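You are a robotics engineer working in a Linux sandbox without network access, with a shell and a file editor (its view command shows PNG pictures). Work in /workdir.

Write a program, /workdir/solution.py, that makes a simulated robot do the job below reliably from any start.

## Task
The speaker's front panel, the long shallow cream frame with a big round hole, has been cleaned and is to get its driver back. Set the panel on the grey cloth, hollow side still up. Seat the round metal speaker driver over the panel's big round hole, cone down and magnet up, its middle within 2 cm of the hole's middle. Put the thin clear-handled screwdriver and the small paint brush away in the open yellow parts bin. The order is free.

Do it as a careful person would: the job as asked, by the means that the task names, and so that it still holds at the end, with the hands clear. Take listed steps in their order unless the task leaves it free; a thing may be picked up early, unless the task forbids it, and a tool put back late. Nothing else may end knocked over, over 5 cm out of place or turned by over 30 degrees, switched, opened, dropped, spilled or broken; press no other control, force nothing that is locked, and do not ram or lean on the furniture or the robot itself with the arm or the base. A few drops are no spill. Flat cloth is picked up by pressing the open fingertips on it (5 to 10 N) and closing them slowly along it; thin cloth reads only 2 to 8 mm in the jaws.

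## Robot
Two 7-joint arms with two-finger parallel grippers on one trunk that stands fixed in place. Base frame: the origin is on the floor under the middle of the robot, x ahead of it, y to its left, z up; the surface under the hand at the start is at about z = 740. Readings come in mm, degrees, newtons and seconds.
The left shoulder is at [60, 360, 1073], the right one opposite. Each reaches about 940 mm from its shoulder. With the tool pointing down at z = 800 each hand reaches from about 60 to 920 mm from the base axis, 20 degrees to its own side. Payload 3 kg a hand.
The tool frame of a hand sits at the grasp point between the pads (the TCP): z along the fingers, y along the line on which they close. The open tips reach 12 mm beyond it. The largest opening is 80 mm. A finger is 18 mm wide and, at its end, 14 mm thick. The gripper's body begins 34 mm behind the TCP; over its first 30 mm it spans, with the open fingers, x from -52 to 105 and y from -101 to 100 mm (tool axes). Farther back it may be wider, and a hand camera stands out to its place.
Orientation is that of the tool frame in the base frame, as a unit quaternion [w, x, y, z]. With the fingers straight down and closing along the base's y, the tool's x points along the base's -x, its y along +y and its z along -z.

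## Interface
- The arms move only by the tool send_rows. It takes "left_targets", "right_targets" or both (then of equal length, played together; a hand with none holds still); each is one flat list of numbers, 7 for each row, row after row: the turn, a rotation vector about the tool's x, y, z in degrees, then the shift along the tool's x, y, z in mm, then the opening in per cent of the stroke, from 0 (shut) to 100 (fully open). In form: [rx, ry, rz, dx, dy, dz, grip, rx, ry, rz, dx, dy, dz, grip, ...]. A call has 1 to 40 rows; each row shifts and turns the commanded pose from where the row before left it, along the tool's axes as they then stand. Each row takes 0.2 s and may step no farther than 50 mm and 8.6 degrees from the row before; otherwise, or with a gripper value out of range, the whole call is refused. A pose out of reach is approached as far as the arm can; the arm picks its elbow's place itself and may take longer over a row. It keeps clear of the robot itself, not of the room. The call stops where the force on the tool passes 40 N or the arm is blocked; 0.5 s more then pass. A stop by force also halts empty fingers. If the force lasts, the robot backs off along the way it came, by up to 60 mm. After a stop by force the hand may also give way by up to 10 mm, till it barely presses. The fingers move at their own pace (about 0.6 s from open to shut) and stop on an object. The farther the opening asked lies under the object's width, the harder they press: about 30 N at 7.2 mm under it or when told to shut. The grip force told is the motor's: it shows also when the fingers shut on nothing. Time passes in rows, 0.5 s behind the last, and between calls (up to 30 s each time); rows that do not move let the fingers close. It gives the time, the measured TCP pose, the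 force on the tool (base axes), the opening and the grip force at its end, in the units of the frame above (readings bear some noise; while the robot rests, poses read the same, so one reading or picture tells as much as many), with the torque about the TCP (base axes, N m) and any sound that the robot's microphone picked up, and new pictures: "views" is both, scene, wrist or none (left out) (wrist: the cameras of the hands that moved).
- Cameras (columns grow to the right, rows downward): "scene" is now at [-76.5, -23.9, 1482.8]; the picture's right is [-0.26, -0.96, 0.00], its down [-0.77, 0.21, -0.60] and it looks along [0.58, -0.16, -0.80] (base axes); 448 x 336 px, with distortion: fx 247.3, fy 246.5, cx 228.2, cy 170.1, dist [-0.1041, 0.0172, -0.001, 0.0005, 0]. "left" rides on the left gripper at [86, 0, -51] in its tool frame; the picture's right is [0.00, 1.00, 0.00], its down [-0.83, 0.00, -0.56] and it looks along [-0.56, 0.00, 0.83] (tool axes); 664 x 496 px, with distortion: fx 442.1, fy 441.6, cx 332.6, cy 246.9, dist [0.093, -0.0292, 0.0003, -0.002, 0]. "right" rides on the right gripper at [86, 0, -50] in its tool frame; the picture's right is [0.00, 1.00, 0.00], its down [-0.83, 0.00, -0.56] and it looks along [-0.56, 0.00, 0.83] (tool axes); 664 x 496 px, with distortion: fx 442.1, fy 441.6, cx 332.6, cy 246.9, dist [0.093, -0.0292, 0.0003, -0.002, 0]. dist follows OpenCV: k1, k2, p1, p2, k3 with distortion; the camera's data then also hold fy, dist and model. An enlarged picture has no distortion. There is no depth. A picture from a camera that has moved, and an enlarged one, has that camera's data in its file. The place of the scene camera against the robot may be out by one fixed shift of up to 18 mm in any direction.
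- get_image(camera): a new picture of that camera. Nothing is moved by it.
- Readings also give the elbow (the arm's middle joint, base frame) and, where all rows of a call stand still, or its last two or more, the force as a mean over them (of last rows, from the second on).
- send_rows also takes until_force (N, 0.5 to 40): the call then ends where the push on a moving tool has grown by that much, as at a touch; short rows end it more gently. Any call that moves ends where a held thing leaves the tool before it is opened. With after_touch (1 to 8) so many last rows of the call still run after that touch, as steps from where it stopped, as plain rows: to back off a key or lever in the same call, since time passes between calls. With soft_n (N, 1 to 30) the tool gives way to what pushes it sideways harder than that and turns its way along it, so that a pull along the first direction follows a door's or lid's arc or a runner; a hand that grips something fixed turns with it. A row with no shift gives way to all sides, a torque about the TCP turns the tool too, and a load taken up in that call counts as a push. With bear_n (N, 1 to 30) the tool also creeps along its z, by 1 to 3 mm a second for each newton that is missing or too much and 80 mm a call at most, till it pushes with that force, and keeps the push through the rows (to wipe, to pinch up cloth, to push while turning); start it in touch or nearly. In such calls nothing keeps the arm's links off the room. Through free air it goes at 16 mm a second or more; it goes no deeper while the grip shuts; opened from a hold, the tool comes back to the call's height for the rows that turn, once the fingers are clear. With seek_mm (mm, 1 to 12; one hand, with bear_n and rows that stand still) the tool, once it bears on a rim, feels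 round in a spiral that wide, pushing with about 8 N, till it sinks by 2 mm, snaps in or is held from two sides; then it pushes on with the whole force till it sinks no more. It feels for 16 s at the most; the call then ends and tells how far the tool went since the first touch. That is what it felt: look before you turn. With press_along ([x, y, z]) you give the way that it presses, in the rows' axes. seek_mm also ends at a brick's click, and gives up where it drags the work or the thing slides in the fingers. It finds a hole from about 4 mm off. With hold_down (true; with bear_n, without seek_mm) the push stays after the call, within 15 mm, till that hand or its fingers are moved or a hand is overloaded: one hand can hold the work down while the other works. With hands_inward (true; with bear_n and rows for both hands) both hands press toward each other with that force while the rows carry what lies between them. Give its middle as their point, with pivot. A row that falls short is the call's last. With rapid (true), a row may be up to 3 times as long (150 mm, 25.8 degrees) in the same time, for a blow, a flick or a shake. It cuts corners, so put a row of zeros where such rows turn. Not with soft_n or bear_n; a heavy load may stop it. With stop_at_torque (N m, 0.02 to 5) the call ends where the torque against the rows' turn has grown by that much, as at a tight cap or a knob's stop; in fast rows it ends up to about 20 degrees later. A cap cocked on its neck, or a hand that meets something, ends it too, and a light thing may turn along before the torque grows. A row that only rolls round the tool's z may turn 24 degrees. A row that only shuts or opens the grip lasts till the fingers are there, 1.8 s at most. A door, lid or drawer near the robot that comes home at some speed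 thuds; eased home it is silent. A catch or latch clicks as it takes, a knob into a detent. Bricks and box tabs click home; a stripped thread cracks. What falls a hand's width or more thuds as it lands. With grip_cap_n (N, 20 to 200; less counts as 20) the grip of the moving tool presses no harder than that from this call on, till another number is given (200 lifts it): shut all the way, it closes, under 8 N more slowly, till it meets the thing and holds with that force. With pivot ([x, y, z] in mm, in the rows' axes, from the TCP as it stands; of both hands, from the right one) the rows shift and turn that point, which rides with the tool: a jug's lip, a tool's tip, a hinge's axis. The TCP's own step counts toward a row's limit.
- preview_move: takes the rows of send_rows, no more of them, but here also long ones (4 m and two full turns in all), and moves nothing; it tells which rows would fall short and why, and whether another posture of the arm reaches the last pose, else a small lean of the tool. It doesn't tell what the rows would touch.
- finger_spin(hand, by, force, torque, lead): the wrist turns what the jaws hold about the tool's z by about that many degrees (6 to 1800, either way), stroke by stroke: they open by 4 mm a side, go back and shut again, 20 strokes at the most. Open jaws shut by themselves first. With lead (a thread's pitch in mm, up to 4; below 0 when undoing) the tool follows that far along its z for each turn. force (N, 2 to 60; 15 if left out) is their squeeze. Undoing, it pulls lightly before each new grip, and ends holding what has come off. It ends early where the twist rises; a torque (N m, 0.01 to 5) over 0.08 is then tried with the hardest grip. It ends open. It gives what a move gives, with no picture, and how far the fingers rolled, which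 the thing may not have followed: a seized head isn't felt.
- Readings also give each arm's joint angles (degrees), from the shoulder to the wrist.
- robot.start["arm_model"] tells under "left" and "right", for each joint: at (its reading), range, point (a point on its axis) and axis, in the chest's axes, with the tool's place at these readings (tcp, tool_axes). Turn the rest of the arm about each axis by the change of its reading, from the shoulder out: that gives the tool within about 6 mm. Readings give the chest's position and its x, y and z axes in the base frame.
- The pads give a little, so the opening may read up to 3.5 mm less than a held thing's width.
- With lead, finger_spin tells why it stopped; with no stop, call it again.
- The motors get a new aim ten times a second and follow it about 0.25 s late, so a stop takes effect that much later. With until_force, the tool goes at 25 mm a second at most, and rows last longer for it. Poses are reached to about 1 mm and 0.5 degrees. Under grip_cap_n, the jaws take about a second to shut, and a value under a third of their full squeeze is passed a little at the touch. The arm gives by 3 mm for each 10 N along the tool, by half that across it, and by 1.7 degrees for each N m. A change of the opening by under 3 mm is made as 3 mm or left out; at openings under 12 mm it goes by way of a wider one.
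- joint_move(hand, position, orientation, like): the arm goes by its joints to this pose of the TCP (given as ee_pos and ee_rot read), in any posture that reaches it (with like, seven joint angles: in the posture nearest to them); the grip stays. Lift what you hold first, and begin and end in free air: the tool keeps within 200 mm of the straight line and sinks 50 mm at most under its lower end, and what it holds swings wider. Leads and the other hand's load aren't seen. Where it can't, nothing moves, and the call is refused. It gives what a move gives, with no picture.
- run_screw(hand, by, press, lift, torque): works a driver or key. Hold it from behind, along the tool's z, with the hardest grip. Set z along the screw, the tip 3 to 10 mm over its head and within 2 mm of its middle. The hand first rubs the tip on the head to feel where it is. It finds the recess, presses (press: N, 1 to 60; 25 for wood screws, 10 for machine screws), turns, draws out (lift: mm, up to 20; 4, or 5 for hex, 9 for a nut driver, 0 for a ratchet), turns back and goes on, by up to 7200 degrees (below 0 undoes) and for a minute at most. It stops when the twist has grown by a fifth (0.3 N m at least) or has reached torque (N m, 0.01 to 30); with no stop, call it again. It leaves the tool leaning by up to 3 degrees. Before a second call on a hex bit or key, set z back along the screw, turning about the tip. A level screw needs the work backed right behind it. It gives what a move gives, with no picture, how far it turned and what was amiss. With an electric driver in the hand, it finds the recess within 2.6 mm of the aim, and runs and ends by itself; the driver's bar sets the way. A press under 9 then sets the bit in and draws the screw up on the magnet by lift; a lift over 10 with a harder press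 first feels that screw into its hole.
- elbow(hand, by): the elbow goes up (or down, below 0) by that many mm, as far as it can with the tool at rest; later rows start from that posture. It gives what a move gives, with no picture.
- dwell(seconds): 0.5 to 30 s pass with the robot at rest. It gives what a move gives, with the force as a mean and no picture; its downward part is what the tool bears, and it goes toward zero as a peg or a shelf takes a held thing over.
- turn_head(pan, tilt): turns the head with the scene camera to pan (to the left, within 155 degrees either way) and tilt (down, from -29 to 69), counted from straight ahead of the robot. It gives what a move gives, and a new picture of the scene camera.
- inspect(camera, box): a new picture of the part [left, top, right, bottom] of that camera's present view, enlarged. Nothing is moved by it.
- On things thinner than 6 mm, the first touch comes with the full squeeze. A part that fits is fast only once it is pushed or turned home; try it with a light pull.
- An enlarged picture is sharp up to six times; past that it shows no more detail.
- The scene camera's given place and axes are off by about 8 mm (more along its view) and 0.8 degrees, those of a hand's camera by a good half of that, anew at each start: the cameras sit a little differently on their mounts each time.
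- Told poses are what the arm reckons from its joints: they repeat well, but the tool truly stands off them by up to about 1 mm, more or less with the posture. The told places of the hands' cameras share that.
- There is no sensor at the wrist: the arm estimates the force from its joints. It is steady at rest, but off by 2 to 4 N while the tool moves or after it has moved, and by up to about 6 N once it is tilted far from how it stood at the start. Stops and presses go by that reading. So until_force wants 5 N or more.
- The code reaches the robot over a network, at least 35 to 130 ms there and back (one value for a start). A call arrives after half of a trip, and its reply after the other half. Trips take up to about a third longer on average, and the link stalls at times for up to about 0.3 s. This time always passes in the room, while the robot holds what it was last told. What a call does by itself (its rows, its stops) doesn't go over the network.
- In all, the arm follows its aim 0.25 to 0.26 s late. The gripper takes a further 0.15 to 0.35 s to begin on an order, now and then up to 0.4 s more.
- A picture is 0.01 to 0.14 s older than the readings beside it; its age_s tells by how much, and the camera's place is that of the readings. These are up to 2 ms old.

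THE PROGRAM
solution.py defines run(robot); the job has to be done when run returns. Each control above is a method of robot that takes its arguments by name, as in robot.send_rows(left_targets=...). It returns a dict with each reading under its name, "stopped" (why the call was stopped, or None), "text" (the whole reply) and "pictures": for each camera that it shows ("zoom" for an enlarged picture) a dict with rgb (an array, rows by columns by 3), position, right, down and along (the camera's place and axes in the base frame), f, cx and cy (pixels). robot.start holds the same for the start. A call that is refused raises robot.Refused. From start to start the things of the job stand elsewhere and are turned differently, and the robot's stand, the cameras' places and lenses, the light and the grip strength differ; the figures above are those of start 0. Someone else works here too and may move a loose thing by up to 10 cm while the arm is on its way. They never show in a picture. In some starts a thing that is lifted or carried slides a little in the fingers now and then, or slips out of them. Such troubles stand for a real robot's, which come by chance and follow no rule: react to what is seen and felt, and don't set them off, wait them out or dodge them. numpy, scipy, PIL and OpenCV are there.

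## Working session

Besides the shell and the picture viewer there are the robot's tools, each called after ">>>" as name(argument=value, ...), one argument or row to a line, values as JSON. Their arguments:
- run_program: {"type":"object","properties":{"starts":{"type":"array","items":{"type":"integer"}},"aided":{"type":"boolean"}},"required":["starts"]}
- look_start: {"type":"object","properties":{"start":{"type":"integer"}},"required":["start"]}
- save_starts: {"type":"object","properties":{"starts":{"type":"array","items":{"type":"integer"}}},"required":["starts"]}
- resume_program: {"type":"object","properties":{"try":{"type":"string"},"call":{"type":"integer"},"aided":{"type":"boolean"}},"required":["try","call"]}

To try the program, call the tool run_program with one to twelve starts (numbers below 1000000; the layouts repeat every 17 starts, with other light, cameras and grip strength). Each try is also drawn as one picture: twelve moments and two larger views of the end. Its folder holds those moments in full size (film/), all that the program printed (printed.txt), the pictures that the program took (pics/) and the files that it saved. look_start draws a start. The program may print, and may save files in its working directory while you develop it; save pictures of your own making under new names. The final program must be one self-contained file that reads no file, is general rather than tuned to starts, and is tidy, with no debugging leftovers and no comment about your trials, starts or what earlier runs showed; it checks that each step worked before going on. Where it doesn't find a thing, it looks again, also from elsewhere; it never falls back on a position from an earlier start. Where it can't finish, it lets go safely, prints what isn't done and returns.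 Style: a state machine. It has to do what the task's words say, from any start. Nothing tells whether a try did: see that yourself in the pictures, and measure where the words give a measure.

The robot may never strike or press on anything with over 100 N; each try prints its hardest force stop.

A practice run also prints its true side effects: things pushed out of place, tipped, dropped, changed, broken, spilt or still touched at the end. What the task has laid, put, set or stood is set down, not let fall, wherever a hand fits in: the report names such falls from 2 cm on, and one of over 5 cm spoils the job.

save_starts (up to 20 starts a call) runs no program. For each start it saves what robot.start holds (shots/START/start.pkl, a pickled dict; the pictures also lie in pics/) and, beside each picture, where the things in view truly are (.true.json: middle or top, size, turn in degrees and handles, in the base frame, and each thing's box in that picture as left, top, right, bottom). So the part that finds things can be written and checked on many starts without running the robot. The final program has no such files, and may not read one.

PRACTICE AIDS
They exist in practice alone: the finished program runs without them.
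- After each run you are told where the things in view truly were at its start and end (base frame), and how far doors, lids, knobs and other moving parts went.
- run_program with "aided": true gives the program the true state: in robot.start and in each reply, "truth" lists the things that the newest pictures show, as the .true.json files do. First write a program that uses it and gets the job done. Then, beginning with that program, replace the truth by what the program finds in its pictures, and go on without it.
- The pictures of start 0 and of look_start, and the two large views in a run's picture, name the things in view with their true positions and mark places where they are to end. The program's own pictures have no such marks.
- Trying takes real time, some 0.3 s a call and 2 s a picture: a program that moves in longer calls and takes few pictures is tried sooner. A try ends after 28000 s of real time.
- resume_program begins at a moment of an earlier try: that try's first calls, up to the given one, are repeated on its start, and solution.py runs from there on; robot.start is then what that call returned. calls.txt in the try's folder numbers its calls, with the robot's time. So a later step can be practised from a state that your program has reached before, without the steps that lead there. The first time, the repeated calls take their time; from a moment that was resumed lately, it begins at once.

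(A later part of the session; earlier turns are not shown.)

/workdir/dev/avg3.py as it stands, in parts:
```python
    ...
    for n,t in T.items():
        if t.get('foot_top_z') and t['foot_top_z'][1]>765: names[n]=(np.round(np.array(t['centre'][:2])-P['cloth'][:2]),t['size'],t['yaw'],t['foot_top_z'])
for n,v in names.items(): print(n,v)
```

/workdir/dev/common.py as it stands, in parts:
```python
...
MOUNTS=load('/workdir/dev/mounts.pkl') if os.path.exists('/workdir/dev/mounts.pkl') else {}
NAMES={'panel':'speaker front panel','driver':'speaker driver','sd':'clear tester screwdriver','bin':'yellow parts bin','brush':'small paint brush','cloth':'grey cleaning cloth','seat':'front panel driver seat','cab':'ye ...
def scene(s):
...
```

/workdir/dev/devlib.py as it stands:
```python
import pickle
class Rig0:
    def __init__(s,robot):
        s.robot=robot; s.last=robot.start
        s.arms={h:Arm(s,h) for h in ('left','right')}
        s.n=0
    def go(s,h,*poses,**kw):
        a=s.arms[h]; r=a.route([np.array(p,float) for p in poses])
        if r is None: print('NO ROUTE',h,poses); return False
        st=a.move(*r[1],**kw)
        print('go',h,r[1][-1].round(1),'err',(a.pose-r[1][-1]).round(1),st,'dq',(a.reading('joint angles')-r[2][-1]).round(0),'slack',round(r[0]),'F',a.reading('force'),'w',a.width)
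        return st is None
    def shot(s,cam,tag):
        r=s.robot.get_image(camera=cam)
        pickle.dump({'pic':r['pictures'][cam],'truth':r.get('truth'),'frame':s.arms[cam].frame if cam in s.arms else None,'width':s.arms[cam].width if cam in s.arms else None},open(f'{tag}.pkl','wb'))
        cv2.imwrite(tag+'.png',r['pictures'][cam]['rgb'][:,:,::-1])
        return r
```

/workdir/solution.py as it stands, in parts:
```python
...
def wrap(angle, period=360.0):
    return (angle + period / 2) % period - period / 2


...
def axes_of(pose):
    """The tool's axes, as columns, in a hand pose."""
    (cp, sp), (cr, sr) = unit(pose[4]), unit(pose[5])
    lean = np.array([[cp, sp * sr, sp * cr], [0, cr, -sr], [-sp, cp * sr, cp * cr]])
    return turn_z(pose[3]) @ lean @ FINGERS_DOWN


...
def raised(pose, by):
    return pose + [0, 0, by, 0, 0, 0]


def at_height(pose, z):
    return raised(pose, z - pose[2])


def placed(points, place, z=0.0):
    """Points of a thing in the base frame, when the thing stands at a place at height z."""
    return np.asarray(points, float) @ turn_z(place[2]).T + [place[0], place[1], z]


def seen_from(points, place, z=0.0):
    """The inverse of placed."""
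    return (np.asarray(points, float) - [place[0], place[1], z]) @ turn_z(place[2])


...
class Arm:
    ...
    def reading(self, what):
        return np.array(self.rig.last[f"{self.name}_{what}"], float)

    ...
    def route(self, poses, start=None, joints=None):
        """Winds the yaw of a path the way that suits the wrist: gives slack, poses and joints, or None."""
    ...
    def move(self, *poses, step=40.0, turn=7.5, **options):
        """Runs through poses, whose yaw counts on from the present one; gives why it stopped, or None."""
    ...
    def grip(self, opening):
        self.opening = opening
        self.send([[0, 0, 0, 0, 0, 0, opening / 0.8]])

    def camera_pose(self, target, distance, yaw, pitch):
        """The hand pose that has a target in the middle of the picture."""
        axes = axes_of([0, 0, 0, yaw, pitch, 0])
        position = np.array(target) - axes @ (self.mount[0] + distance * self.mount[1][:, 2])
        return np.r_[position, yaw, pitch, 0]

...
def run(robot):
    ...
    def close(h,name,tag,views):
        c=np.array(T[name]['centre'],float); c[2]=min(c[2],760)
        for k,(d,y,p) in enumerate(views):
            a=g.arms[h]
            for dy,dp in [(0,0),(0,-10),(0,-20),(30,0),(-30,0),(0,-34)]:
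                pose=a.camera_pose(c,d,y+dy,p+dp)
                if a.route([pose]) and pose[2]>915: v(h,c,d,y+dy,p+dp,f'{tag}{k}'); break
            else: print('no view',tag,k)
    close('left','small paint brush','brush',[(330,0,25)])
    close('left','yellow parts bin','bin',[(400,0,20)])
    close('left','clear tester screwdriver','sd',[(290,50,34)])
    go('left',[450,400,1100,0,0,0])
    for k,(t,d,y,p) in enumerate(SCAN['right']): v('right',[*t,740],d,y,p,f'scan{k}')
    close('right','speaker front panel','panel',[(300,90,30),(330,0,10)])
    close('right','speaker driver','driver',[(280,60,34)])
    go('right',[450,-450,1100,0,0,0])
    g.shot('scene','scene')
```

```bash
cd /workdir; cat > dev/ex7.py <<'E'
NAMES={'panel':'speaker front panel','driver':'speaker driver','sd':'clear tester screwdriver','bin':'yellow parts bin','brush':'small paint brush','cloth':'grey cleaning cloth','seat':'front panel driver seat'}
def run(robot):
    g=Rig0(robot); L,R=g.arms['left'],g.arms['right']
    T={t['name']:t for t in robot.start['truth']}
    log=open('log.txt','w')
    def say(*a): print(*a,file=log,flush=True)
    def place(k):
        t=T[NAMES[k]]; c=t.get('centre') or t.get('top'); y=t.get('yaw') or 0
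        return np.array([c[0],c[1],wrap({'panel':y+90,'sd':y-90,'bin':y-90}.get(k,y))],float)
    def look(a,tag,k):
        r=g.shot(a.name,tag)
        for t in r['truth']:
            o=T.get(t['name'])
            if o and t['name']!=NAMES[k] and 'centre' in t and np.linalg.norm(np.subtract(t['centre'],o['centre']))>3: say('   MOVED',t['name'],o['centre'],t['centre'])
            T[t['name']]=t
        t=[t for t in r['truth'] if t['name']==NAMES[k]]
        p,A=a.frame
        if t: t=t[0]; say(tag,'t',g.last['clock'],t['centre'],t['yaw'],t['tilt'],t['foot_top_z'],'in hand',(A.T@(np.array(t['centre'])-p)).round(),'w',a.width,'tcp',a.pose.round())
        else: say(tag,'not seen','w',a.width)
    def go(a,*poses,**kw):
        r=a.route([np.array(p,float) for p in poses])
        if r is None: say('NO ROUTE',np.round(poses)); return 'no route'
        st=a.move(*r[1],**kw)
        if st: say('   stop',st,a.pose.round(1),a.reading('force'))
        return st
    def tool_grasp(pl,x,p,flip):
        h=1.5+12*np.cos(np.radians(p))+9*abs(np.sin(np.radians(p)))
        pose=np.r_[0,0,0,pl[2]+180+flip,p,0]; d=(h-5)/np.cos(np.radians(p))
        pose[:3]=placed([x,0,5],pl,740)-axes_of(pose)[:,2]*d
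        return pose
    def rel(b,side,u,v,h,p):
        xy=placed([u,side*v,0],b); return np.array([xy[0],xy[1],740+h,b[2]-90*side,p,0])
    def tool(k,grips,rels,opening):
        go(L,L.camera_pose([*place(k)[:2],745],330,0,20)); look(L,k+'0',k)
        best=None
        for x,p,f in grips:
            gp=tool_grasp(place(k),x,p,f); r=L.route([at_height(gp,920),gp])
            if not r: continue
            for side in (1,-1):
                rp=rel(place('bin'),side,*rels[p]); r2=L.route([at_height(rp,980),rp],at_height(r[1][-1],920),r[2][0])
                if r2 and (best is None or min(r[0],r2[0],20)>best[0]): best=min(r[0],r2[0],20),gp,side,p,(x,p,f)
        if best is None: say('NO PLAN',k); return
        _,gp,side,p,info=best; say('plan',info,side)
        L.opening=opening
        go(L,at_height(gp,920)); look(L,k+'1',k)
        go(L,raised(gp,15)); go(L,gp,step=4,until_force=6); look(L,k+'2',k)
        L.grip(0); look(L,k+'3',k)
        go(L,raised(gp,40),step=10); look(L,k+'4',k)
        go(L,at_height(gp,930),step=25); look(L,k+'5',k)
        rp=rel(place('bin'),side,*rels[p])
        go(L,at_height(rp,980),step=30,turn=6); look(L,k+'6',k)
        rp=rel(place('bin'),side,*rels[p])
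        go(L,at_height(rp,920),step=20)
        go(L,rp,step=5,until_force=7); look(L,k+'7',k)
        L.grip(L.width+9); look(L,k+'8',k)
        go(L,at_height(L.pose,900),step=8,until_force=8); go(L,L.camera_pose([*place('bin')[:2],760],360,L.pose[3],20)); look(L,k+'9',k)
    go(R,[450,-450,1100,0,0,0])
    tool('sd',[(30,-11,0)],{-11:(12,23,49,19)},26)
    tool('brush',[(45,-20,0),(45,-8,0),(-40,-20,180),(-40,-8,180)],{-20:(8,28,104,23),-8:(8,30,104,35)},42)
    go(L,[450,400,1100,0,0,0])
    go(R,R.camera_pose([*place('panel')[:2],745],330,0,20)); look(R,'panel0','panel')
    pl=place('panel'); best=None
    sg=-1 if abs(pl[2])<90 else 1
    for p in (0,10,20,30):
        gp=np.r_[placed([8,sg*50.5,0],pl)[:2],740+2.5+12*np.cos(np.radians(p))+9*np.sin(np.radians(p)),wrap(pl[2],180),p,0]
        r=R.route([at_height(gp,880),gp])
        if r and r[0]>6: break
    say('panel pitch',p)
    R.opening=44
    go(R,at_height(gp,880)); look(R,'panel1','panel')
    go(R,raised(gp,30)); go(R,gp,step=4,until_force=6); look(R,'panel2','panel')
    R.grip(0); look(R,'panel3','panel')
    go(R,raised(gp,30),step=8); look(R,'panel4','panel')
    go(R,raised(gp,80),step=15); look(R,'panel5','panel')
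    c=place('cloth'); turn=-90-2.3
    dst=np.array([c[0],c[1],pl[2]-wrap(pl[2],180)+turn])
    pp=np.r_[placed(seen_from(gp[:3],pl),dst),turn,gp[4],0]
    go(R,raised(pp,80),step=25,turn=5); look(R,'panel6','panel')
    go(R,raised(pp,20),step=15); go(R,raised(pp,-5),step=3,until_force=6); look(R,'panel7','panel')
    R.grip(40); go(R,raised(R.pose,120),step=15); look(R,'panel8','panel')
    go(R,R.camera_pose([*place('driver')[:2],760],330,0,25)); look(R,'driver0','driver')
    d=place('driver'); best=None
    for yaw in (0,45,-45,90,-90):
      for p in (0,15):
        gp=np.array([d[0],d[1],781,yaw,p,0]); r=R.route([at_height(gp,880),gp])
        if r and (best is None or min(r[0],10)>best[0]): best=min(r[0],10),gp
    gp=best[1]; R.opening=70
    go(R,at_height(gp,880)); look(R,'driver1','driver')
    go(R,raised(gp,30)); go(R,gp,step=4,until_force=6); R.grip(0); look(R,'driver3','driver')
    go(R,raised(gp,30),step=8); look(R,'driver4','driver'); go(R,raised(gp,90),step=15); look(R,'driver5','driver')
    pl=place('panel'); s=placed([8,0,0],pl)
    pp=np.array([s[0],s[1],781+15,gp[3]+wrap(pl[2]-d[2],90),gp[4],0])
    go(R,at_height(pp,871),step=25,turn=5); look(R,'driver6','driver')
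    go(R,raised(pp,20),step=15); go(R,raised(pp,-6),step=3,until_force=6); look(R,'driver7','driver')
    R.grip(70); go(R,raised(R.pose,150),step=15); look(R,'driver8','driver')
E
cat src/*.py dev/devlib.py dev/ex7.py > solution.py
```

```text
(no output)
```

>>> run_program(
  starts=[2,3,11],
  aided=true,
)

```text
start 2: the program ran to its end; ended at 110 s after 86 calls; force stops 0; side effects: panel was dropped, not set down; speaker front panel was let fall 7 cm into its place; picture: runs/010_start2/film.png
truly, at the start (base frame, mm): speaker front panel middle [375.0, -440.0, 773.0], turned -90.0 degrees; grey cleaning cloth middle [366.0, 41.0, 742.0], its own corners [[247.0, 188.0, 743.0], [238.0, -92.0, 741.0], [479.0, -103.0, 743.0], [487.0, 178.0, 743.0]], 100% lying open; speaker driver middle [353.0, -288.0, 764.0], turned 19.0 degrees; front panel driver seat top [383.0, -440.0, 752.0], turned -90.0 degrees; clear tester screwdriver middle [392.0, -153.0, 745.0], turned 140.0 degrees; yellow parts bin middle [647.0, 35.0, 802.0], turned -173.0 degrees; small paint brush middle [415.0, 231.0, 745.0], turned -3.0 degrees; yellow charger board middle [530.0, -415.0, 751.0], turned -153.0 degrees; small volume board middle [537.0, -515.0, 748.0], turned -177.0 degrees; maroon cover plate middle [585.0, -470.0, 746.0], turned -180.0 degrees; copper wire loop middle [527.0, -557.0, 742.0], turned -90.0 degrees; dusty relay board middle [510.0, -631.0, 753.0], turned -30.0 degrees; tan tone board middle [576.0, -395.0, 748.0], turned -137.0 degrees; brown board chip middle [572.0, -576.0, 741.0], turned -30.0 degrees; memory stick cap middle [530.0, -326.0, 746.0], turned -41.0 degrees; clear insulator plate middle [616.0, -581.0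, 741.0], turned -43.0 degrees
truly, at the end (base frame, mm): speaker front panel middle [375.0, -443.0, 773.0], turned -89.0 degrees; grey cleaning cloth middle [366.0, 41.0, 742.0], its own corners [[247.0, 188.0, 743.0], [238.0, -92.0, 741.0], [479.0, -103.0, 743.0], [487.0, 178.0, 743.0]], 100% lying open; speaker driver middle [382.0, -443.0, 777.0], turned 9.0 degrees; front panel driver seat top [383.0, -443.0, 752.0], turned -89.0 degrees; clear tester screwdriver middle [651.0, 25.0, 749.0], turned -70.0 degrees; yellow parts bin middle [647.0, 35.0, 803.0], turned -173.0 degrees; small paint brush middle [412.0, 217.0, 745.0], turned -3.0 degrees; yellow charger board middle [530.0, -415.0, 751.0], turned -153.0 degrees; tall subwoofer bass knob middle [627.0, 519.0, 945.0], turned to 0.0 degrees (shut 0.0, open 270.0); small volume board middle [537.0, -515.0, 748.0], turned -177.0 degrees; memory stick cap middle [530.0, -326.0, 746.0], turned -41.0 degrees; copper wire loop middle [527.0, -557.0, 742.0], turned -90.0 degrees; maroon cover plate middle [585.0, -470.0, 746.0], turned -180.0 degrees; tan tone board middle [576.0, -395.0, 748.0], turned -137.0 degrees; black memory stick middle [545.0, -310.0, 746.0], turned -41.0 degrees; dusty relay board middle [510.0, -631.0, 753.0], turned -30.0 degrees
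truly, parts that move: multimeter range dial turns from 0 (shut) to 338 (open) degrees: 0 at the start, 0 to 0 on the way, 0 at the end; tall subwoofer bass knob turns from 0 (shut) to 270 (open) degrees: 0 at the start, 0 to 0 on the way, 0 at the end

start 3: the program ran to its end; ended at 136 s after 90 calls; force stops 0; side effects: none; picture: runs/010_start3/film.png
truly, at the start (base frame, mm): speaker front panel middle [475.0, -340.0, 773.0], turned -90.0 degrees; grey cleaning cloth middle [466.0, 141.0, 742.0], its own corners [[347.0, 288.0, 743.0], [338.0, 8.0, 741.0], [579.0, -3.0, 743.0], [587.0, 277.0, 743.0]], 100% lying open; speaker driver middle [440.0, -191.0, 764.0], turned 141.0 degrees; front panel driver seat top [483.0, -340.0, 752.0], turned -90.0 degrees; clear tester screwdriver middle [492.0, -53.0, 745.0], turned 140.0 degrees; yellow parts bin middle [773.0, 136.0, 802.0], turned 177.0 degrees; small paint brush middle [713.0, 365.0, 745.0], turned 116.0 degrees; black test probe middle [439.0, 380.0, 747.0], turned -83.0 degrees; black test lead middle [410.0, 418.0, 742.0]; yellow charger board middle [630.0, -316.0, 751.0], turned -153.0 degrees; red test lead middle [406.0, 444.0, 743.0]; memory stick cap middle [630.0, -226.0, 746.0], turned -41.0 degrees; black lead plug middle [519.0, 494.0, 774.0], turned -99.0 degrees; red lead plug middle [534.0, 492.0, 774.0], turned -99.0 degrees; black memory stick middle [644.0, -210.0, 746.0], turned -41.0 degrees; driver screw middle [571.0, -26.0, 742.0], turned -77.0 degrees
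truly, at the end (base frame, mm): speaker front panel middle [464.0, 141.0, 777.0], turned 178.0 degrees; grey cleaning cloth middle [466.0, 141.0, 742.0], its own corners [[347.0, 288.0, 743.0], [338.0, 8.0, 741.0], [579.0, -3.0, 743.0], [587.0, 277.0, 743.0]], 100% lying open; speaker driver middle [419.0, -263.0, 764.0], turned 141.0 degrees; front panel driver seat top [464.0, 133.0, 756.0], turned 178.0 degrees; clear tester screwdriver middle [772.0, 142.0, 749.0], turned 79.0 degrees; yellow parts bin middle [770.0, 136.0, 802.0], turned 177.0 degrees; small paint brush middle [772.0, 144.0, 799.0], turned -3.0 degrees; driver screw middle [571.0, -26.0, 742.0], turned -77.0 degrees; driver screw middle [591.0, -29.0, 742.0], turned 173.0 degrees; driver screw middle [591.0, -44.0, 742.0], turned 48.0 degrees; driver screw middle [574.0, -58.0, 742.0], turned 103.0 degrees; black test probe middle [439.0, 380.0, 747.0], turned -83.0 degrees; black lead plug middle [519.0, 494.0, 774.0], turned -99.0 degrees; black test lead middle [410.0, 418.0, 742.0]; red test lead middle [406.0, 444.0, 743.0]; multimeter range dial middle [578.0, 514.0, 771.0], turned to 0.0 degrees (shut 0.0, open 338.0)
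truly, parts that move: tall subwoofer bass knob turns from 0 (shut) to 270 (open) degrees: 0 at the start, 0 to 0 on the way, 0 at the end; multimeter range dial turns from 0 (shut) to 338 (open) degrees: 0 at the start, 0 to 0 on the way, 0 at the end

start 11: the program ran to its end; ended at 130 s after 90 calls; force stops 0; side effects: none; picture: runs/010_start11/film.png
truly, at the start (base frame, mm): speaker front panel middle [355.0, -353.0, 773.0], turned -86.0 degrees; grey cleaning cloth middle [366.0, 141.0, 742.0], its own corners [[247.0, 288.0, 743.0], [238.0, 8.0, 741.0], [479.0, -3.0, 743.0], [487.0, 277.0, 743.0]], 100% lying open; speaker driver middle [385.0, -211.0, 764.0], turned -172.0 degrees; front panel driver seat top [363.0, -352.0, 752.0], turned -86.0 degrees; clear tester screwdriver middle [392.0, -53.0, 745.0], turned 140.0 degrees; yellow parts bin middle [641.0, 82.0, 802.0], turned -78.0 degrees; small paint brush middle [723.0, 311.0, 745.0], turned 148.0 degrees; spray trigger middle [835.0, -484.0, 914.0], turned to -0.0 degrees (shut 0.0, open 22.0); maroon cover plate middle [585.0, -370.0, 746.0], turned -180.0 degrees; yellow charger board middle [530.0, -316.0, 751.0], turned -153.0 degrees; small volume board middle [537.0, -415.0, 748.0], turned -177.0 degrees; tan tone board middle [576.0, -295.0, 748.0], turned -137.0 degrees; brown amplifier board middle [654.0, -313.0, 746.0], turned -122.0 degrees; brown radio board middle [647.0, -430.0, 746.0], turned -38.0 degrees; copper wire loop middle [527.0, -457.0, 742.0], turned -90.0 degrees; brown board chip middle [572.0, -476.0, 741.0], turned -30.0 degrees
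truly, at the end (base frame, mm): speaker front panel middle [366.0, 141.0, 777.0], turned 177.0 degrees; grey cleaning cloth middle [366.0, 141.0, 742.0], its own corners [[247.0, 288.0, 743.0], [238.0, 8.0, 741.0], [479.0, -3.0, 743.0], [487.0, 278.0, 743.0]], 100% lying open; speaker driver middle [365.0, 132.0, 781.0], turned 177.0 degrees; front panel driver seat top [366.0, 133.0, 756.0], turned 177.0 degrees; clear tester screwdriver middle [620.0, 78.0, 749.0], turned -12.0 degrees; yellow parts bin middle [641.0, 82.0, 802.0], turned -78.0 degrees; small paint brush middle [633.0, 82.0, 798.0], turned 103.0 degrees; driver screw middle [471.0, -26.0, 742.0], turned -77.0 degrees; driver screw middle [491.0, -29.0, 742.0], turned 173.0 degrees; driver screw middle [491.0, -44.0, 742.0], turned 48.0 degrees; driver screw middle [474.0, -58.0, 742.0], turned 103.0 degrees; tall subwoofer bass knob middle [627.0, 619.0, 945.0], turned to 0.0 degrees (shut 0.0, open 270.0); black test probe middle [339.0, 380.0, 747.0], turned -83.0 degrees; multimeter range dial middle [478.0, 514.0, 771.0], turned to 0.0 degrees (shut 0.0, open 338.0); black test lead middle [310.0, 418.0, 742.0]; digital multimeter middle [481.0, 514.0, 754.0], turned -99.0 degrees
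truly, parts that move: spray trigger turns from 0 (shut) to 22 (open) degrees: -0 at the start, -0 to -0 on the way, -0 at the end; tall subwoofer bass knob turns from 0 (shut) to 270 (open) degrees: 0 at the start, 0 to 0 on the way, 0 at the end; multimeter range dial turns from 0 (shut) to 338 (open) degrees: 0 at the start, 0 to 0 on the way, 0 at the end
```

```bash
cd /workdir; for s in 2 3 11; do echo "== $s"; cat runs/010_start$s/log.txt | sed 's/\.0//g; s/\. / /g; s/  */ /g; s/, / /g' | grep -v '^[a-z]*[01] '; done
```

```text
== 2
 MOVED driver screw [471 -126 742] [474 -158 742]
 MOVED driver screw [474 -158 742] [491 -129 742]
 MOVED driver screw [491 -129 742] [491 -144 742]
plan (30 -11 0) 1
 MOVED driver screw [491 -144 742] [474 -158 742]
 MOVED driver screw [474 -158 742] [471 -126 742]
 MOVED driver screw [471 -126 742] [474 -158 742]
 MOVED driver screw [474 -158 742] [491 -129 742]
sd2 t 10.9 [392 -153 745] 140 93 [736 753] in hand [-29 -1 17.] w 26.4 tcp [ 413 -129 756 -130 -11 -0.]
 MOVED driver screw [491 -129 742] [471 -126 742]
 MOVED driver screw [471 -126 742] [474 -158 742]
 MOVED driver screw [474 -158 742] [491 -129 742]
sd3 t 12.1 [393 -154 745] 140 93 [736 753] in hand [-30 0 17.] w 10.2 tcp [ 413 -129 756 -130 -11 -0.]
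 MOVED driver screw [491 -129 742] [471 -126 742]
 MOVED driver screw [471 -126 742] [474 -158 742]
 MOVED driver screw [474 -158 742] [491 -129 742]
 MOVED driver screw [491 -129 742] [491 -144 742]
sd4 t 13.6 [392 -154 784] 140 93 [776 793] in hand [-30 0 17.] w 10.2 tcp [ 413 -129 795 -130 -11 -0.]
 MOVED driver screw [491 -144 742] [474 -158 742]
sd5 t 15.4 [392 -153 920] 140 93 [911 928] in hand [-29 -0 17.] w 10.2 tcp [ 413 -129 931 -130 -11 -0.]
sd6 t 21.7 [644 46 954] -65 123 [912 997] in hand [-29 -1 18.] w 9 tcp [623 44 981 7 19 -0.]
 stop stopped in row 3 (left hand): the held thing left the tool; the commanded pose is now the measured one [ 6.229e+02 4.430e+01 9.338e+02 6.800e+00 1.920e+01 -200e-01] [-1.5 -1.1 0.8]
sd7 t 29.4 [651 25 749] -70 90 [741 757] in hand [-39 -22 29.] w 0 tcp [622 44 790 7 19 0.]
sd8 t 30.7 [651 25 749] -70 90 [741 757] in hand [-39 -22 29.] w 9.9 tcp [622 44 790 7 19 0.]
 MOVED driver screw [474 -158 742] [491 -129 742]
 MOVED driver screw [491 -129 742] [491 -144 742]
sd9 t 37.2 [651 25 749] -70 90 [741 757] in hand [-123 -11 258.] w 9.9 tcp [ 622 32 1034 7 20 0.]
plan (45 -8 0) 1
brush2 t 48.8 [415 231 745] -3 0 [740 750] in hand [-43 1 17.] w 41.9 tcp [460 229 756 177 -8 -0.]
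brush3 t 50 [415 231 745] -3 0 [740 750] in hand [-43 1 17.] w 18 tcp [460 229 756 177 -8 -0.]
 stop stopped in row 4 (left hand): the held thing left the tool; the commanded pose is now the measured one [ 4.594e+02 2.293e+02 7.964e+02 1.769e+02 -7.900e+00 -200e-01] [-1.6 -0.1 -0.4]
brush4 t 51.6 [412 217 745] -3 5 [739 752] in hand [-39 15 57.] w 0 tcp [459 229 796 177 -8 -0.]
brush5 t 53.5 [412 217 745] -3 5 [739 752] in hand [-22 15 189.] w 0 tcp [461 228 930 177 -8 -0.]
 MOVED driver screw [491 -144 742] [491 -129 742]
 MOVED driver screw [491 -129 742] [491 -144 742]
 MOVED driver screw [491 -144 742] [471 -126 742]
 MOVED driver screw [471 -126 742] [474 -158 742]
brush6 t 61.9 [412 217 745] -3 5 [739 752] in hand [ 14 201 296.] w 0 tcp [616 39 979 7 35 0.]
brush7 t 67 [412 217 745] -3 5 [739 752] in hand [ 92 202 184.] w 0 tcp [616 38 843 7 35 0.]
brush8 t 68.2 [412 217 745] -3 5 [739 752] in hand [ 92 202 184.] w 9.9 tcp [616 38 844 7 35 0.]
 MOVED driver screw [474 -158 742] [491 -129 742]
 MOVED driver screw [491 -129 742] [491 -144 742]
brush9 t 72.5 [412 217 745] -3 5 [739 752] in hand [ 78 208 334.] w 9.9 tcp [ 622 31 1032 7 20 0.]
panel pitch 0
panel2 t 81.8 [375 -440 773] -90 0 [740 806] in hand [ 8 51 -19.] w 44 tcp [ 383 -491 754 0 0 0.]
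panel3 t 83.6 [375 -441 773] -90 0 [740 806] in hand [ 8 50 -19.] w 22.6 tcp [ 383 -491 754 0 0 0.]
panel4 t 85.1 [375 -441 803] -90 0 [769 836] in hand [ 8 50 -19.] w 22.6 tcp [ 383 -491 784 0 0 -0.]
panel5 t 86.6 [374 -441 853] -90 0 [820 886] in hand [ 9 49 -19.] w 22.6 tcp [ 383 -490 834 0 0 0.]
NO ROUTE [[315 35 834 -92 0 0.]]
panel6 t 86.6 [374 -441 853] -90 0 [820 886] in hand [ 9 49 -19.] w 22.6 tcp [ 383 -490 834 0 0 0.]
NO ROUTE [[315 35 774 -92 0 0.]]
NO ROUTE [[315 35 750 -92 0 0.]]
panel7 t 86.6 [375 -441 853] -90 0 [820 886] in hand [ 8 49 -19.] w 22.6 tcp [ 383 -490 834 0 0 0.]
panel8 t 90.4 [375 -443 773] -89 0 [740 806] in hand [ 8 48 181.] w 39.7 tcp [ 383 -490 954 0 -0 -0.]
 MOVED driver screw [491 -144 742] [474 -158 742]
 MOVED driver screw [474 -158 742] [471 -126 742]
 MOVED driver screw [471 -126 742] [491 -144 742]
 MOVED driver screw [491 -144 742] [491 -129 742]
 MOVED driver screw [491 -129 742] [471 -126 742]
 MOVED driver screw [471 -126 742] [491 -144 742]
 MOVED driver screw [491 -144 742] [491 -129 742]
 MOVED driver screw [491 -129 742] [491 -144 742]
 MOVED driver screw [491 -144 742] [491 -129 742]
driver3 t 98.7 [352 -289 764] 25 0 [740 789] in hand [-4 -1 17.] w 50.2 tcp [ 353 -288 781 -0 15 -0.]
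 stop stopped in row 3 (right hand): the held thing left the tool; the commanded pose is now the measured one [ 3.526e+02 -2.877e+02 7.987e+02 100e-01 1.490e+01 300e-01] [-0.4 -1.5 -2.5]
 MOVED driver screw [491 -129 742] [491 -144 742]
 MOVED driver screw [491 -144 742] [491 -129 742]
driver4 t 99.7 [352 -288 766] 27 0 [741 790] in hand [-8 -0 32.] w 38.8 tcp [ 353 -288 799 0 15 0.]
 MOVED driver screw [491 -129 742] [474 -158 742]
 MOVED driver screw [474 -158 742] [471 -126 742]
 MOVED driver screw [471 -126 742] [491 -144 742]
 MOVED driver screw [491 -144 742] [491 -129 742]
driver5 t 101.4 [352 -288 838] 27 0 [813 862] in hand [-9 -0 32.] w 38.8 tcp [ 352 -288 872 0 15 0.]
driver6 t 103.5 [382 -443 838] 9 0 [813 862] in hand [-8 -0 32.] w 38.8 tcp [ 382 -443 872 -18 15 0.]
 stop stopped in row 4 (right hand): the force on the tool changed by as much as was asked; the commanded pose now lies on the row's line as far along as the tool got [ 3.822e+02 -4.426e+02 8.106e+02 -1.810e+01 1.480e+01 300e-01] [-0.6 -0.8 -1.9]
driver7 t 106.2 [382 -443 777] 9 0 [753 802] in hand [-9 -1 32.] w 38.8 tcp [ 382 -443 811 -18 15 0.]
driver8 t 110 [382 -443 777] 9 0 [753 802] in hand [-46 -2 178.] w 69.8 tcp [ 383 -442 960 -18 15 0.]
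== 3
 MOVED driver screw [571 -26 742] [574 -58 742]
 MOVED driver screw [574 -58 742] [591 -29 742]
 MOVED driver screw [591 -29 742] [591 -44 742]
plan (30 -11 0) -1
 MOVED driver screw [591 -44 742] [571 -26 742]
 MOVED driver screw [571 -26 742] [574 -58 742]
 MOVED driver screw [574 -58 742] [591 -29 742]
 MOVED driver screw [591 -29 742] [591 -44 742]
 MOVED driver screw [591 -44 742] [571 -26 742]
 MOVED driver screw [571 -26 742] [574 -58 742]
 MOVED driver screw [574 -58 742] [591 -29 742]
 MOVED driver screw [591 -29 742] [591 -44 742]
sd2 t 11.9 [492 -53 745] 140 93 [736 753] in hand [-30 -0 16.] w 25.9 tcp [ 513 -28 755 -130 -11 -0.]
 MOVED driver screw [591 -44 742] [571 -26 742]
 MOVED driver screw [571 -26 742] [574 -58 742]
 MOVED driver screw [574 -58 742] [591 -29 742]
 MOVED driver screw [591 -29 742] [591 -44 742]
sd3 t 13 [492 -53 745] 140 93 [737 753] in hand [-30 -0 16.] w 10.4 tcp [ 513 -28 755 -130 -11 -0.]
 MOVED driver screw [591 -44 742] [571 -26 742]
 MOVED driver screw [571 -26 742] [574 -58 742]
 MOVED driver screw [574 -58 742] [591 -29 742]
 MOVED driver screw [591 -29 742] [591 -44 742]
sd4 t 14.4 [492 -53 785] 140 93 [777 794] in hand [-29 0 16.] w 10.4 tcp [ 512 -28 795 -130 -11 -0.]
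 MOVED driver screw [591 -44 742] [571 -26 742]
 MOVED driver screw [571 -26 742] [574 -58 742]
 MOVED driver screw [574 -58 742] [591 -29 742]
 MOVED driver screw [591 -29 742] [591 -44 742]
sd5 t 16.3 [492 -53 921] 140 93 [912 929] in hand [-30 0 16.] w 10.4 tcp [ 512 -28 931 -130 -11 -0.]
 MOVED driver screw [591 -44 742] [591 -29 742]
 MOVED driver screw [591 -29 742] [591 -44 742]
 MOVED driver screw [591 -44 742] [571 -26 742]
 MOVED driver screw [571 -26 742] [574 -58 742]
sd6 t 20.5 [773 148 955] 87 123 [915 996] in hand [-30 -0 17.] w 10.4 tcp [796 146 980 177 19 -0.]
 MOVED driver screw [574 -58 742] [591 -29 742]
 MOVED driver screw [591 -29 742] [591 -44 742]
 MOVED driver screw [591 -44 742] [571 -26 742]
 MOVED driver screw [571 -26 742] [574 -58 742]
sd7 t 28.4 [771 149 770] 86 112 [740 800] in hand [-30 -1 10.] w 10.3 tcp [796 147 789 177 19 -0.]
 MOVED driver screw [574 -58 742] [591 -29 742]
 MOVED driver screw [591 -29 742] [591 -44 742]
 MOVED driver screw [591 -44 742] [571 -26 742]
 MOVED driver screw [571 -26 742] [574 -58 742]
sd8 t 29.9 [775 149 749] 86 90 [741 757] in hand [-33 -1 31.] w 19.2 tcp [796 147 789 177 19 -0.]
 MOVED driver screw [574 -58 742] [591 -29 742]
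 MOVED driver screw [591 -29 742] [591 -44 742]
 MOVED driver screw [591 -44 742] [571 -26 742]
 MOVED driver screw [571 -26 742] [574 -58 742]
sd9 t 36.4 [775 149 749] 86 90 [741 757] in hand [-118 -13 258.] w 19.2 tcp [ 797 135 1032 177 20 -0.]
plan (45 -20 0) -1
brush2 t 48.3 [713 365 745] 116 0 [740 750] in hand [-43 0 26.] w 42.4 tcp [691 409 755 -64 -20 0.]
brush3 t 50.1 [713 365 745] 116 0 [740 750] in hand [-43 0 27.] w 18.4 tcp [691 409 755 -64 -20 0.]
brush4 t 51.6 [713 365 785] 116 0 [780 790] in hand [-44 1 26.] w 18.4 tcp [690 409 795 -64 -20 0.]
brush5 t 53.4 [712 365 920] 116 0 [914 925] in hand [-43 -0 26.] w 18.4 tcp [690 410 930 -64 -20 0.]
 MOVED driver screw [574 -58 742] [591 -29 742]
 MOVED driver screw [591 -29 742] [591 -44 742]
 MOVED driver screw [591 -44 742] [571 -26 742]
 MOVED driver screw [571 -26 742] [574 -58 742]
brush6 t 59.7 [771 145 938] -3 43 [876 1000] in hand [-43 -0 26.] w 18.4 tcp [801 144 979 177 23 0.]
 MOVED clear tester screwdriver [775 149 749] [772 142 749]
 MOVED yellow parts bin [773 136 803] [770 136 802]
 MOVED driver screw [574 -58 742] [591 -29 742]
 MOVED driver screw [591 -29 742] [591 -44 742]
 MOVED driver screw [591 -44 742] [571 -26 742]
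 MOVED driver screw [571 -26 742] [574 -58 742]
brush7 t 64.7 [769 145 803] -3 40 [745 862] in hand [-44 -1 24.] w 18.5 tcp [800 143 842 177 23 0.]
 MOVED driver screw [574 -58 742] [591 -29 742]
 MOVED driver screw [591 -29 742] [591 -44 742]
 MOVED driver screw [591 -44 742] [571 -26 742]
 MOVED driver screw [571 -26 742] [574 -58 742]
brush8 t 66.2 [772 144 799] -3 36 [744 854] in hand [-43 0 29.] w 27.5 tcp [800 143 843 177 23 0.]
 MOVED driver screw [574 -58 742] [591 -29 742]
 MOVED driver screw [591 -29 742] [591 -44 742]
 MOVED driver screw [591 -44 742] [571 -26 742]
 MOVED driver screw [571 -26 742] [574 -58 742]
brush9 t 70.5 [772 144 799] -3 36 [744 854] in hand [-99 -7 211.] w 27.5 tcp [ 793 136 1031 178 20 -0.]
panel pitch 0
panel2 t 83 [475 -340 773] -90 0 [740 806] in hand [ 8 49 -19.] w 44 tcp [ 483 -389 755 0 0 -0.]
panel3 t 84.7 [475 -340 773] -90 0 [740 806] in hand [ 7 49 -19.] w 22.6 tcp [ 482 -389 754 0 0 -0.]
panel4 t 86.2 [475 -341 803] -90 0 [770 836] in hand [ 8 49 -19.] w 22.6 tcp [ 483 -390 784 0 0 -0.]
panel5 t 87.6 [475 -340 853] -90 0 [820 886] in hand [ 8 50 -19.] w 22.6 tcp [ 483 -390 834 0 0 -0.]
 MOVED driver screw [574 -58 742] [571 -26 742]
 MOVED driver screw [571 -26 742] [591 -29 742]
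 MOVED driver screw [591 -29 742] [574 -58 742]
 MOVED driver screw [574 -58 742] [591 -44 742]
panel6 t 99.8 [464 142 848] 178 3 [809 887] in hand [ 9 50 -13.] w 22.6 tcp [414 135 835 -92 -0 0.]
 stop stopped in row 6 (right hand): the force on the tool changed by as much as was asked; the commanded pose now lies on the row's line as far along as the tool got [ 4.145e+02 1.350e+02 7.630e+02 -9.240e+01 300e-01 500e-01] [-1.4 1.6 0.1]
 MOVED driver screw [591 -44 742] [571 -26 742]
 MOVED driver screw [571 -26 742] [591 -29 742]
 MOVED driver screw [591 -29 742] [574 -58 742]
 MOVED driver screw [574 -58 742] [591 -44 742]
panel7 t 103.1 [464 141 777] 178 0 [744 810] in hand [ 8 49 -14.] w 22.6 tcp [414 135 763 -92 0 0.]
 MOVED driver screw [591 -44 742] [571 -26 742]
 MOVED driver screw [571 -26 742] [591 -29 742]
 MOVED driver screw [591 -29 742] [574 -58 742]
 MOVED driver screw [574 -58 742] [591 -44 742]
panel8 t 106.5 [464 141 777] 178 0 [744 810] in hand [ 8 50 105.] w 39.5 tcp [414 135 883 -92 -0 -0.]
 MOVED driver screw [591 -44 742] [574 -58 742]
 MOVED driver screw [574 -58 742] [571 -26 742]
 MOVED driver screw [571 -26 742] [591 -44 742]
 MOVED driver screw [591 -44 742] [591 -29 742]
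 MOVED driver screw [591 -29 742] [574 -58 742]
 MOVED driver screw [574 -58 742] [571 -26 742]
 MOVED driver screw [571 -26 742] [591 -44 742]
 MOVED driver screw [591 -44 742] [591 -29 742]
 MOVED driver screw [591 -29 742] [574 -58 742]
 MOVED driver screw [574 -58 742] [571 -26 742]
 MOVED driver screw [571 -26 742] [591 -44 742]
 MOVED driver screw [591 -44 742] [591 -29 742]
driver3 t 121.7 [419 -263 764] 141 0 [740 789] in hand [ 23 -72 16.] w 0 tcp [ 442 -191 780 0 -0 0.]
 MOVED driver screw [591 -29 742] [574 -58 742]
 MOVED driver screw [574 -58 742] [571 -26 742]
 MOVED driver screw [571 -26 742] [591 -44 742]
 MOVED driver screw [591 -44 742] [591 -29 742]
driver4 t 123.1 [419 -263 764] 141 0 [740 789] in hand [ 23 -72 46.] w 0 tcp [ 441 -191 811 0 -0 0.]
 MOVED driver screw [591 -29 742] [574 -58 742]
 MOVED driver screw [574 -58 742] [571 -26 742]
 MOVED driver screw [571 -26 742] [591 -44 742]
 MOVED driver screw [591 -44 742] [591 -29 742]
driver5 t 124.6 [419 -263 764] 141 0 [740 789] in hand [ 23 -73 106.] w 0 tcp [ 441 -191 871 0 -0 0.]
 MOVED driver screw [591 -29 742] [571 -26 742]
 MOVED driver screw [571 -26 742] [591 -29 742]
 MOVED driver screw [591 -29 742] [591 -44 742]
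 MOVED driver screw [591 -44 742] [574 -58 742]
driver6 t 127.8 [419 -263 764] 141 0 [740 789] in hand [ 277 -287 109.] w 0 tcp [464 134 870 37 0 -0.]
 MOVED driver screw [574 -58 742] [571 -26 742]
 MOVED driver screw [571 -26 742] [591 -29 742]
 MOVED driver screw [591 -29 742] [591 -44 742]
 MOVED driver screw [591 -44 742] [574 -58 742]
driver7 t 131.6 [419 -263 764] 141 0 [740 789] in hand [ 276 -288 27.] w 0 tcp [464 134 790 37 0 -0.]
 MOVED driver screw [574 -58 742] [571 -26 742]
 MOVED driver screw [571 -26 742] [591 -29 742]
 MOVED driver screw [591 -29 742] [591 -44 742]
 MOVED driver screw [591 -44 742] [574 -58 742]
driver8 t 135.6 [419 -263 764] 141 0 [740 789] in hand [ 278 -285 174.] w 69.7 tcp [464 133 938 38 -0 -0.]
== 11
 MOVED driver screw [471 -26 742] [474 -58 742]
 MOVED driver screw [474 -58 742] [491 -29 742]
 MOVED driver screw [491 -29 742] [491 -44 742]
plan (30 -11 0) -1
 MOVED driver screw [491 -44 742] [474 -58 742]
 MOVED driver screw [474 -58 742] [471 -26 742]
sd2 t 12.4 [392 -53 745] 140 93 [736 753] in hand [-30 -1 16.] w 25.5 tcp [ 413 -29 755 -130 -11 -0.]
sd3 t 13.8 [393 -54 745] 140 93 [737 753] in hand [-30 1 17.] w 10.3 tcp [ 413 -29 756 -130 -11 -0.]
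 MOVED driver screw [471 -26 742] [474 -58 742]
 MOVED driver screw [474 -58 742] [491 -29 742]
 MOVED driver screw [491 -29 742] [491 -44 742]
sd4 t 15.3 [393 -53 785] 140 93 [777 793] in hand [-29 1 17.] w 10.3 tcp [ 413 -28 796 -130 -11 -0.]
 MOVED driver screw [491 -44 742] [474 -58 742]
sd5 t 17.3 [392 -53 920] 140 93 [912 928] in hand [-29 0 16.] w 10.3 tcp [ 412 -28 930 -130 -11 -0.]
 MOVED driver screw [474 -58 742] [491 -29 742]
 MOVED driver screw [491 -29 742] [491 -44 742]
 MOVED driver screw [491 -44 742] [471 -26 742]
 MOVED driver screw [471 -26 742] [474 -58 742]
sd6 t 20.8 [629 80 955] -168 123 [914 996] in hand [-30 -1 16.] w 10.3 tcp [625 102 980 -78 19 0.]
sd7 t 28.2 [630 77 770] -171 112 [739 800] in hand [-30 -0 11.] w 10.3 tcp [625 102 790 -78 18 0.]
sd8 t 29.6 [620 78 749] -12 90 [741 757] in hand [-34 -10 30.] w 19.1 tcp [625 102 788 -78 19 0.]
 MOVED driver screw [474 -58 742] [491 -29 742]
 MOVED driver screw [491 -29 742] [491 -44 742]
 MOVED driver screw [491 -44 742] [471 -26 742]
 MOVED driver screw [471 -26 742] [474 -58 742]
sd9 t 36.2 [620 78 749] -12 90 [741 757] in hand [-118 -23 259.] w 19.1 tcp [ 636 106 1033 -77 20 0.]
plan (45 -20 0) -1
brush2 t 45 [723 311 745] 148 0 [740 750] in hand [-43 -0 27.] w 42.2 tcp [681 337 756 -32 -20 0.]
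brush3 t 46.9 [723 311 745] 149 0 [740 750] in hand [-43 0 27.] w 18.5 tcp [681 337 756 -32 -20 0.]
brush4 t 48.4 [723 311 785] 149 0 [780 790] in hand [-43 -0 27.] w 18.5 tcp [681 337 796 -32 -20 0.]
brush5 t 50.4 [722 312 919] 149 0 [913 924] in hand [-43 0 26.] w 18.5 tcp [680 338 929 -32 -20 0.]
 MOVED driver screw [474 -58 742] [491 -29 742]
 MOVED driver screw [491 -29 742] [491 -44 742]
 MOVED driver screw [491 -44 742] [471 -26 742]
 MOVED driver screw [471 -26 742] [474 -58 742]
brush6 t 54.2 [633 82 937] 102 45 [873 1001] in hand [-42 0 28.] w 18.3 tcp [627 109 979 -78 23 -0.]
brush7 t 59.4 [633 79 804] 103 42 [743 865] in hand [-42 0 25.] w 18.5 tcp [627 108 844 -78 23 -0.]
brush8 t 61 [633 82 798] 103 36 [743 852] in hand [-42 1 32.] w 27.3 tcp [627 108 844 -78 23 -0.]
 MOVED driver screw [474 -58 742] [491 -29 742]
 MOVED driver screw [491 -29 742] [491 -44 742]
 MOVED driver screw [491 -44 742] [471 -26 742]
 MOVED driver screw [471 -26 742] [474 -58 742]
brush9 t 65.4 [633 82 798] 103 36 [743 852] in hand [-100 -7 212.] w 27.3 tcp [ 636 106 1031 -78 20 -0.]
panel pitch 10
panel2 t 75.9 [355 -353 773] -86 0 [740 806] in hand [ 12 51 -16.] w 44 tcp [ 368 -403 756 4 10 0.]
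panel3 t 77.8 [355 -355 773] -86 0 [740 806] in hand [ 12 49 -16.] w 22.7 tcp [ 367 -403 756 4 10 0.]
panel4 t 79.3 [355 -355 803] -86 0 [770 836] in hand [ 12 49 -16.] w 22.7 tcp [ 367 -403 786 4 10 -0.]
panel5 t 80.9 [354 -355 853] -86 0 [820 886] in hand [ 12 49 -16.] w 22.7 tcp [ 366 -403 835 4 10 -0.]
 MOVED driver screw [474 -58 742] [471 -26 742]
 MOVED driver screw [471 -26 742] [491 -29 742]
 MOVED driver screw [491 -29 742] [474 -58 742]
 MOVED driver screw [474 -58 742] [491 -44 742]
panel6 t 92.9 [368 141 841] 176 6 [795 887] in hand [10 52 -4.] w 21.6 tcp [316 134 835 -92 10 -0.]
 stop stopped in row 5 (right hand): the force on the tool changed by as much as was asked; the commanded pose now lies on the row's line as far along as the tool got [ 3.156e+02 1.349e+02 7.686e+02 -9.240e+01 120e+01 400e-01] [-2.4 0.5 2.3]
 MOVED driver screw [491 -44 742] [471 -26 742]
 MOVED driver screw [471 -26 742] [491 -29 742]
 MOVED driver screw [491 -29 742] [474 -58 742]
 MOVED driver screw [474 -58 742] [491 -44 742]
panel7 t 96.2 [367 140 777] 177 0 [744 811] in hand [ 9 51 -7.] w 21.8 tcp [316 135 769 -92 10 0.]
 MOVED driver screw [491 -44 742] [471 -26 742]
 MOVED driver screw [471 -26 742] [491 -29 742]
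 MOVED driver screw [491 -29 742] [474 -58 742]
 MOVED driver screw [474 -58 742] [491 -44 742]
panel8 t 99.7 [366 140 777] 177 0 [744 810] in hand [-12 49 110.] w 39.6 tcp [317 134 888 -92 10 -0.]
 MOVED driver screw [491 -44 742] [474 -58 742]
 MOVED driver screw [474 -58 742] [491 -44 742]
 MOVED driver screw [491 -44 742] [471 -26 742]
 MOVED driver screw [471 -26 742] [491 -29 742]
 MOVED driver screw [491 -29 742] [474 -58 742]
 MOVED driver screw [474 -58 742] [491 -44 742]
 MOVED driver screw [491 -44 742] [471 -26 742]
 MOVED driver screw [471 -26 742] [491 -29 742]
 MOVED driver screw [491 -29 742] [474 -58 742]
 MOVED driver screw [474 -58 742] [491 -44 742]
 MOVED driver screw [491 -44 742] [471 -26 742]
 MOVED driver screw [471 -26 742] [491 -29 742]
driver3 t 115.1 [385 -212 764] -172 0 [740 789] in hand [ 1 -0 18.] w 40.3 tcp [ 386 -211 782 0 0 -0.]
 MOVED driver screw [491 -29 742] [474 -58 742]
 MOVED driver screw [474 -58 742] [491 -44 742]
 MOVED driver screw [491 -44 742] [471 -26 742]
 MOVED driver screw [471 -26 742] [491 -29 742]
driver4 t 116.6 [384 -212 795] -172 0 [770 819] in hand [ 1 -0 18.] w 40.3 tcp [ 385 -211 812 0 0 -0.]
 MOVED driver screw [491 -29 742] [474 -58 742]
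 MOVED driver screw [474 -58 742] [491 -44 742]
 MOVED driver screw [491 -44 742] [471 -26 742]
 MOVED driver screw [471 -26 742] [491 -29 742]
driver5 t 118.2 [384 -211 855] -172 0 [830 879] in hand [ 1 0 18.] w 40.3 tcp [ 385 -211 873 0 0 -0.]
 MOVED driver screw [491 -29 742] [471 -26 742]
 MOVED driver screw [471 -26 742] [491 -29 742]
 MOVED driver screw [491 -29 742] [491 -44 742]
 MOVED driver screw [491 -44 742] [474 -58 742]
driver6 t 121.8 [364 132 853] 177 0 [828 877] in hand [ 2 -0 18.] w 40.3 tcp [366 132 871 -11 -0 -0.]
 stop stopped in row 8 (right hand): the force on the tool changed by as much as was asked; the commanded pose now lies on the row's line as far along as the tool got [ 3.653e+02 1.318e+02 7.994e+02 -1.110e+01 -100e-01 -300e-01] [-0.7 -0.5 0 ]
 MOVED driver screw [474 -58 742] [471 -26 742]
 MOVED driver screw [471 -26 742] [491 -29 742]
 MOVED driver screw [491 -29 742] [491 -44 742]
 MOVED driver screw [491 -44 742] [474 -58 742]
driver7 t 125.5 [364 132 782] 177 0 [757 806] in hand [ 1 0 17.] w 40.3 tcp [365 132 799 -11 -0 -0.]
 MOVED driver screw [474 -58 742] [471 -26 742]
 MOVED driver screw [471 -26 742] [491 -29 742]
 MOVED driver screw [491 -29 742] [491 -44 742]
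 MOVED driver screw [491 -44 742] [474 -58 742]
driver8 t 129.5 [365 132 781] 177 0 [757 806] in hand [ 1 2 169.] w 70.2 tcp [366 131 950 -11 -0 -0.]
```

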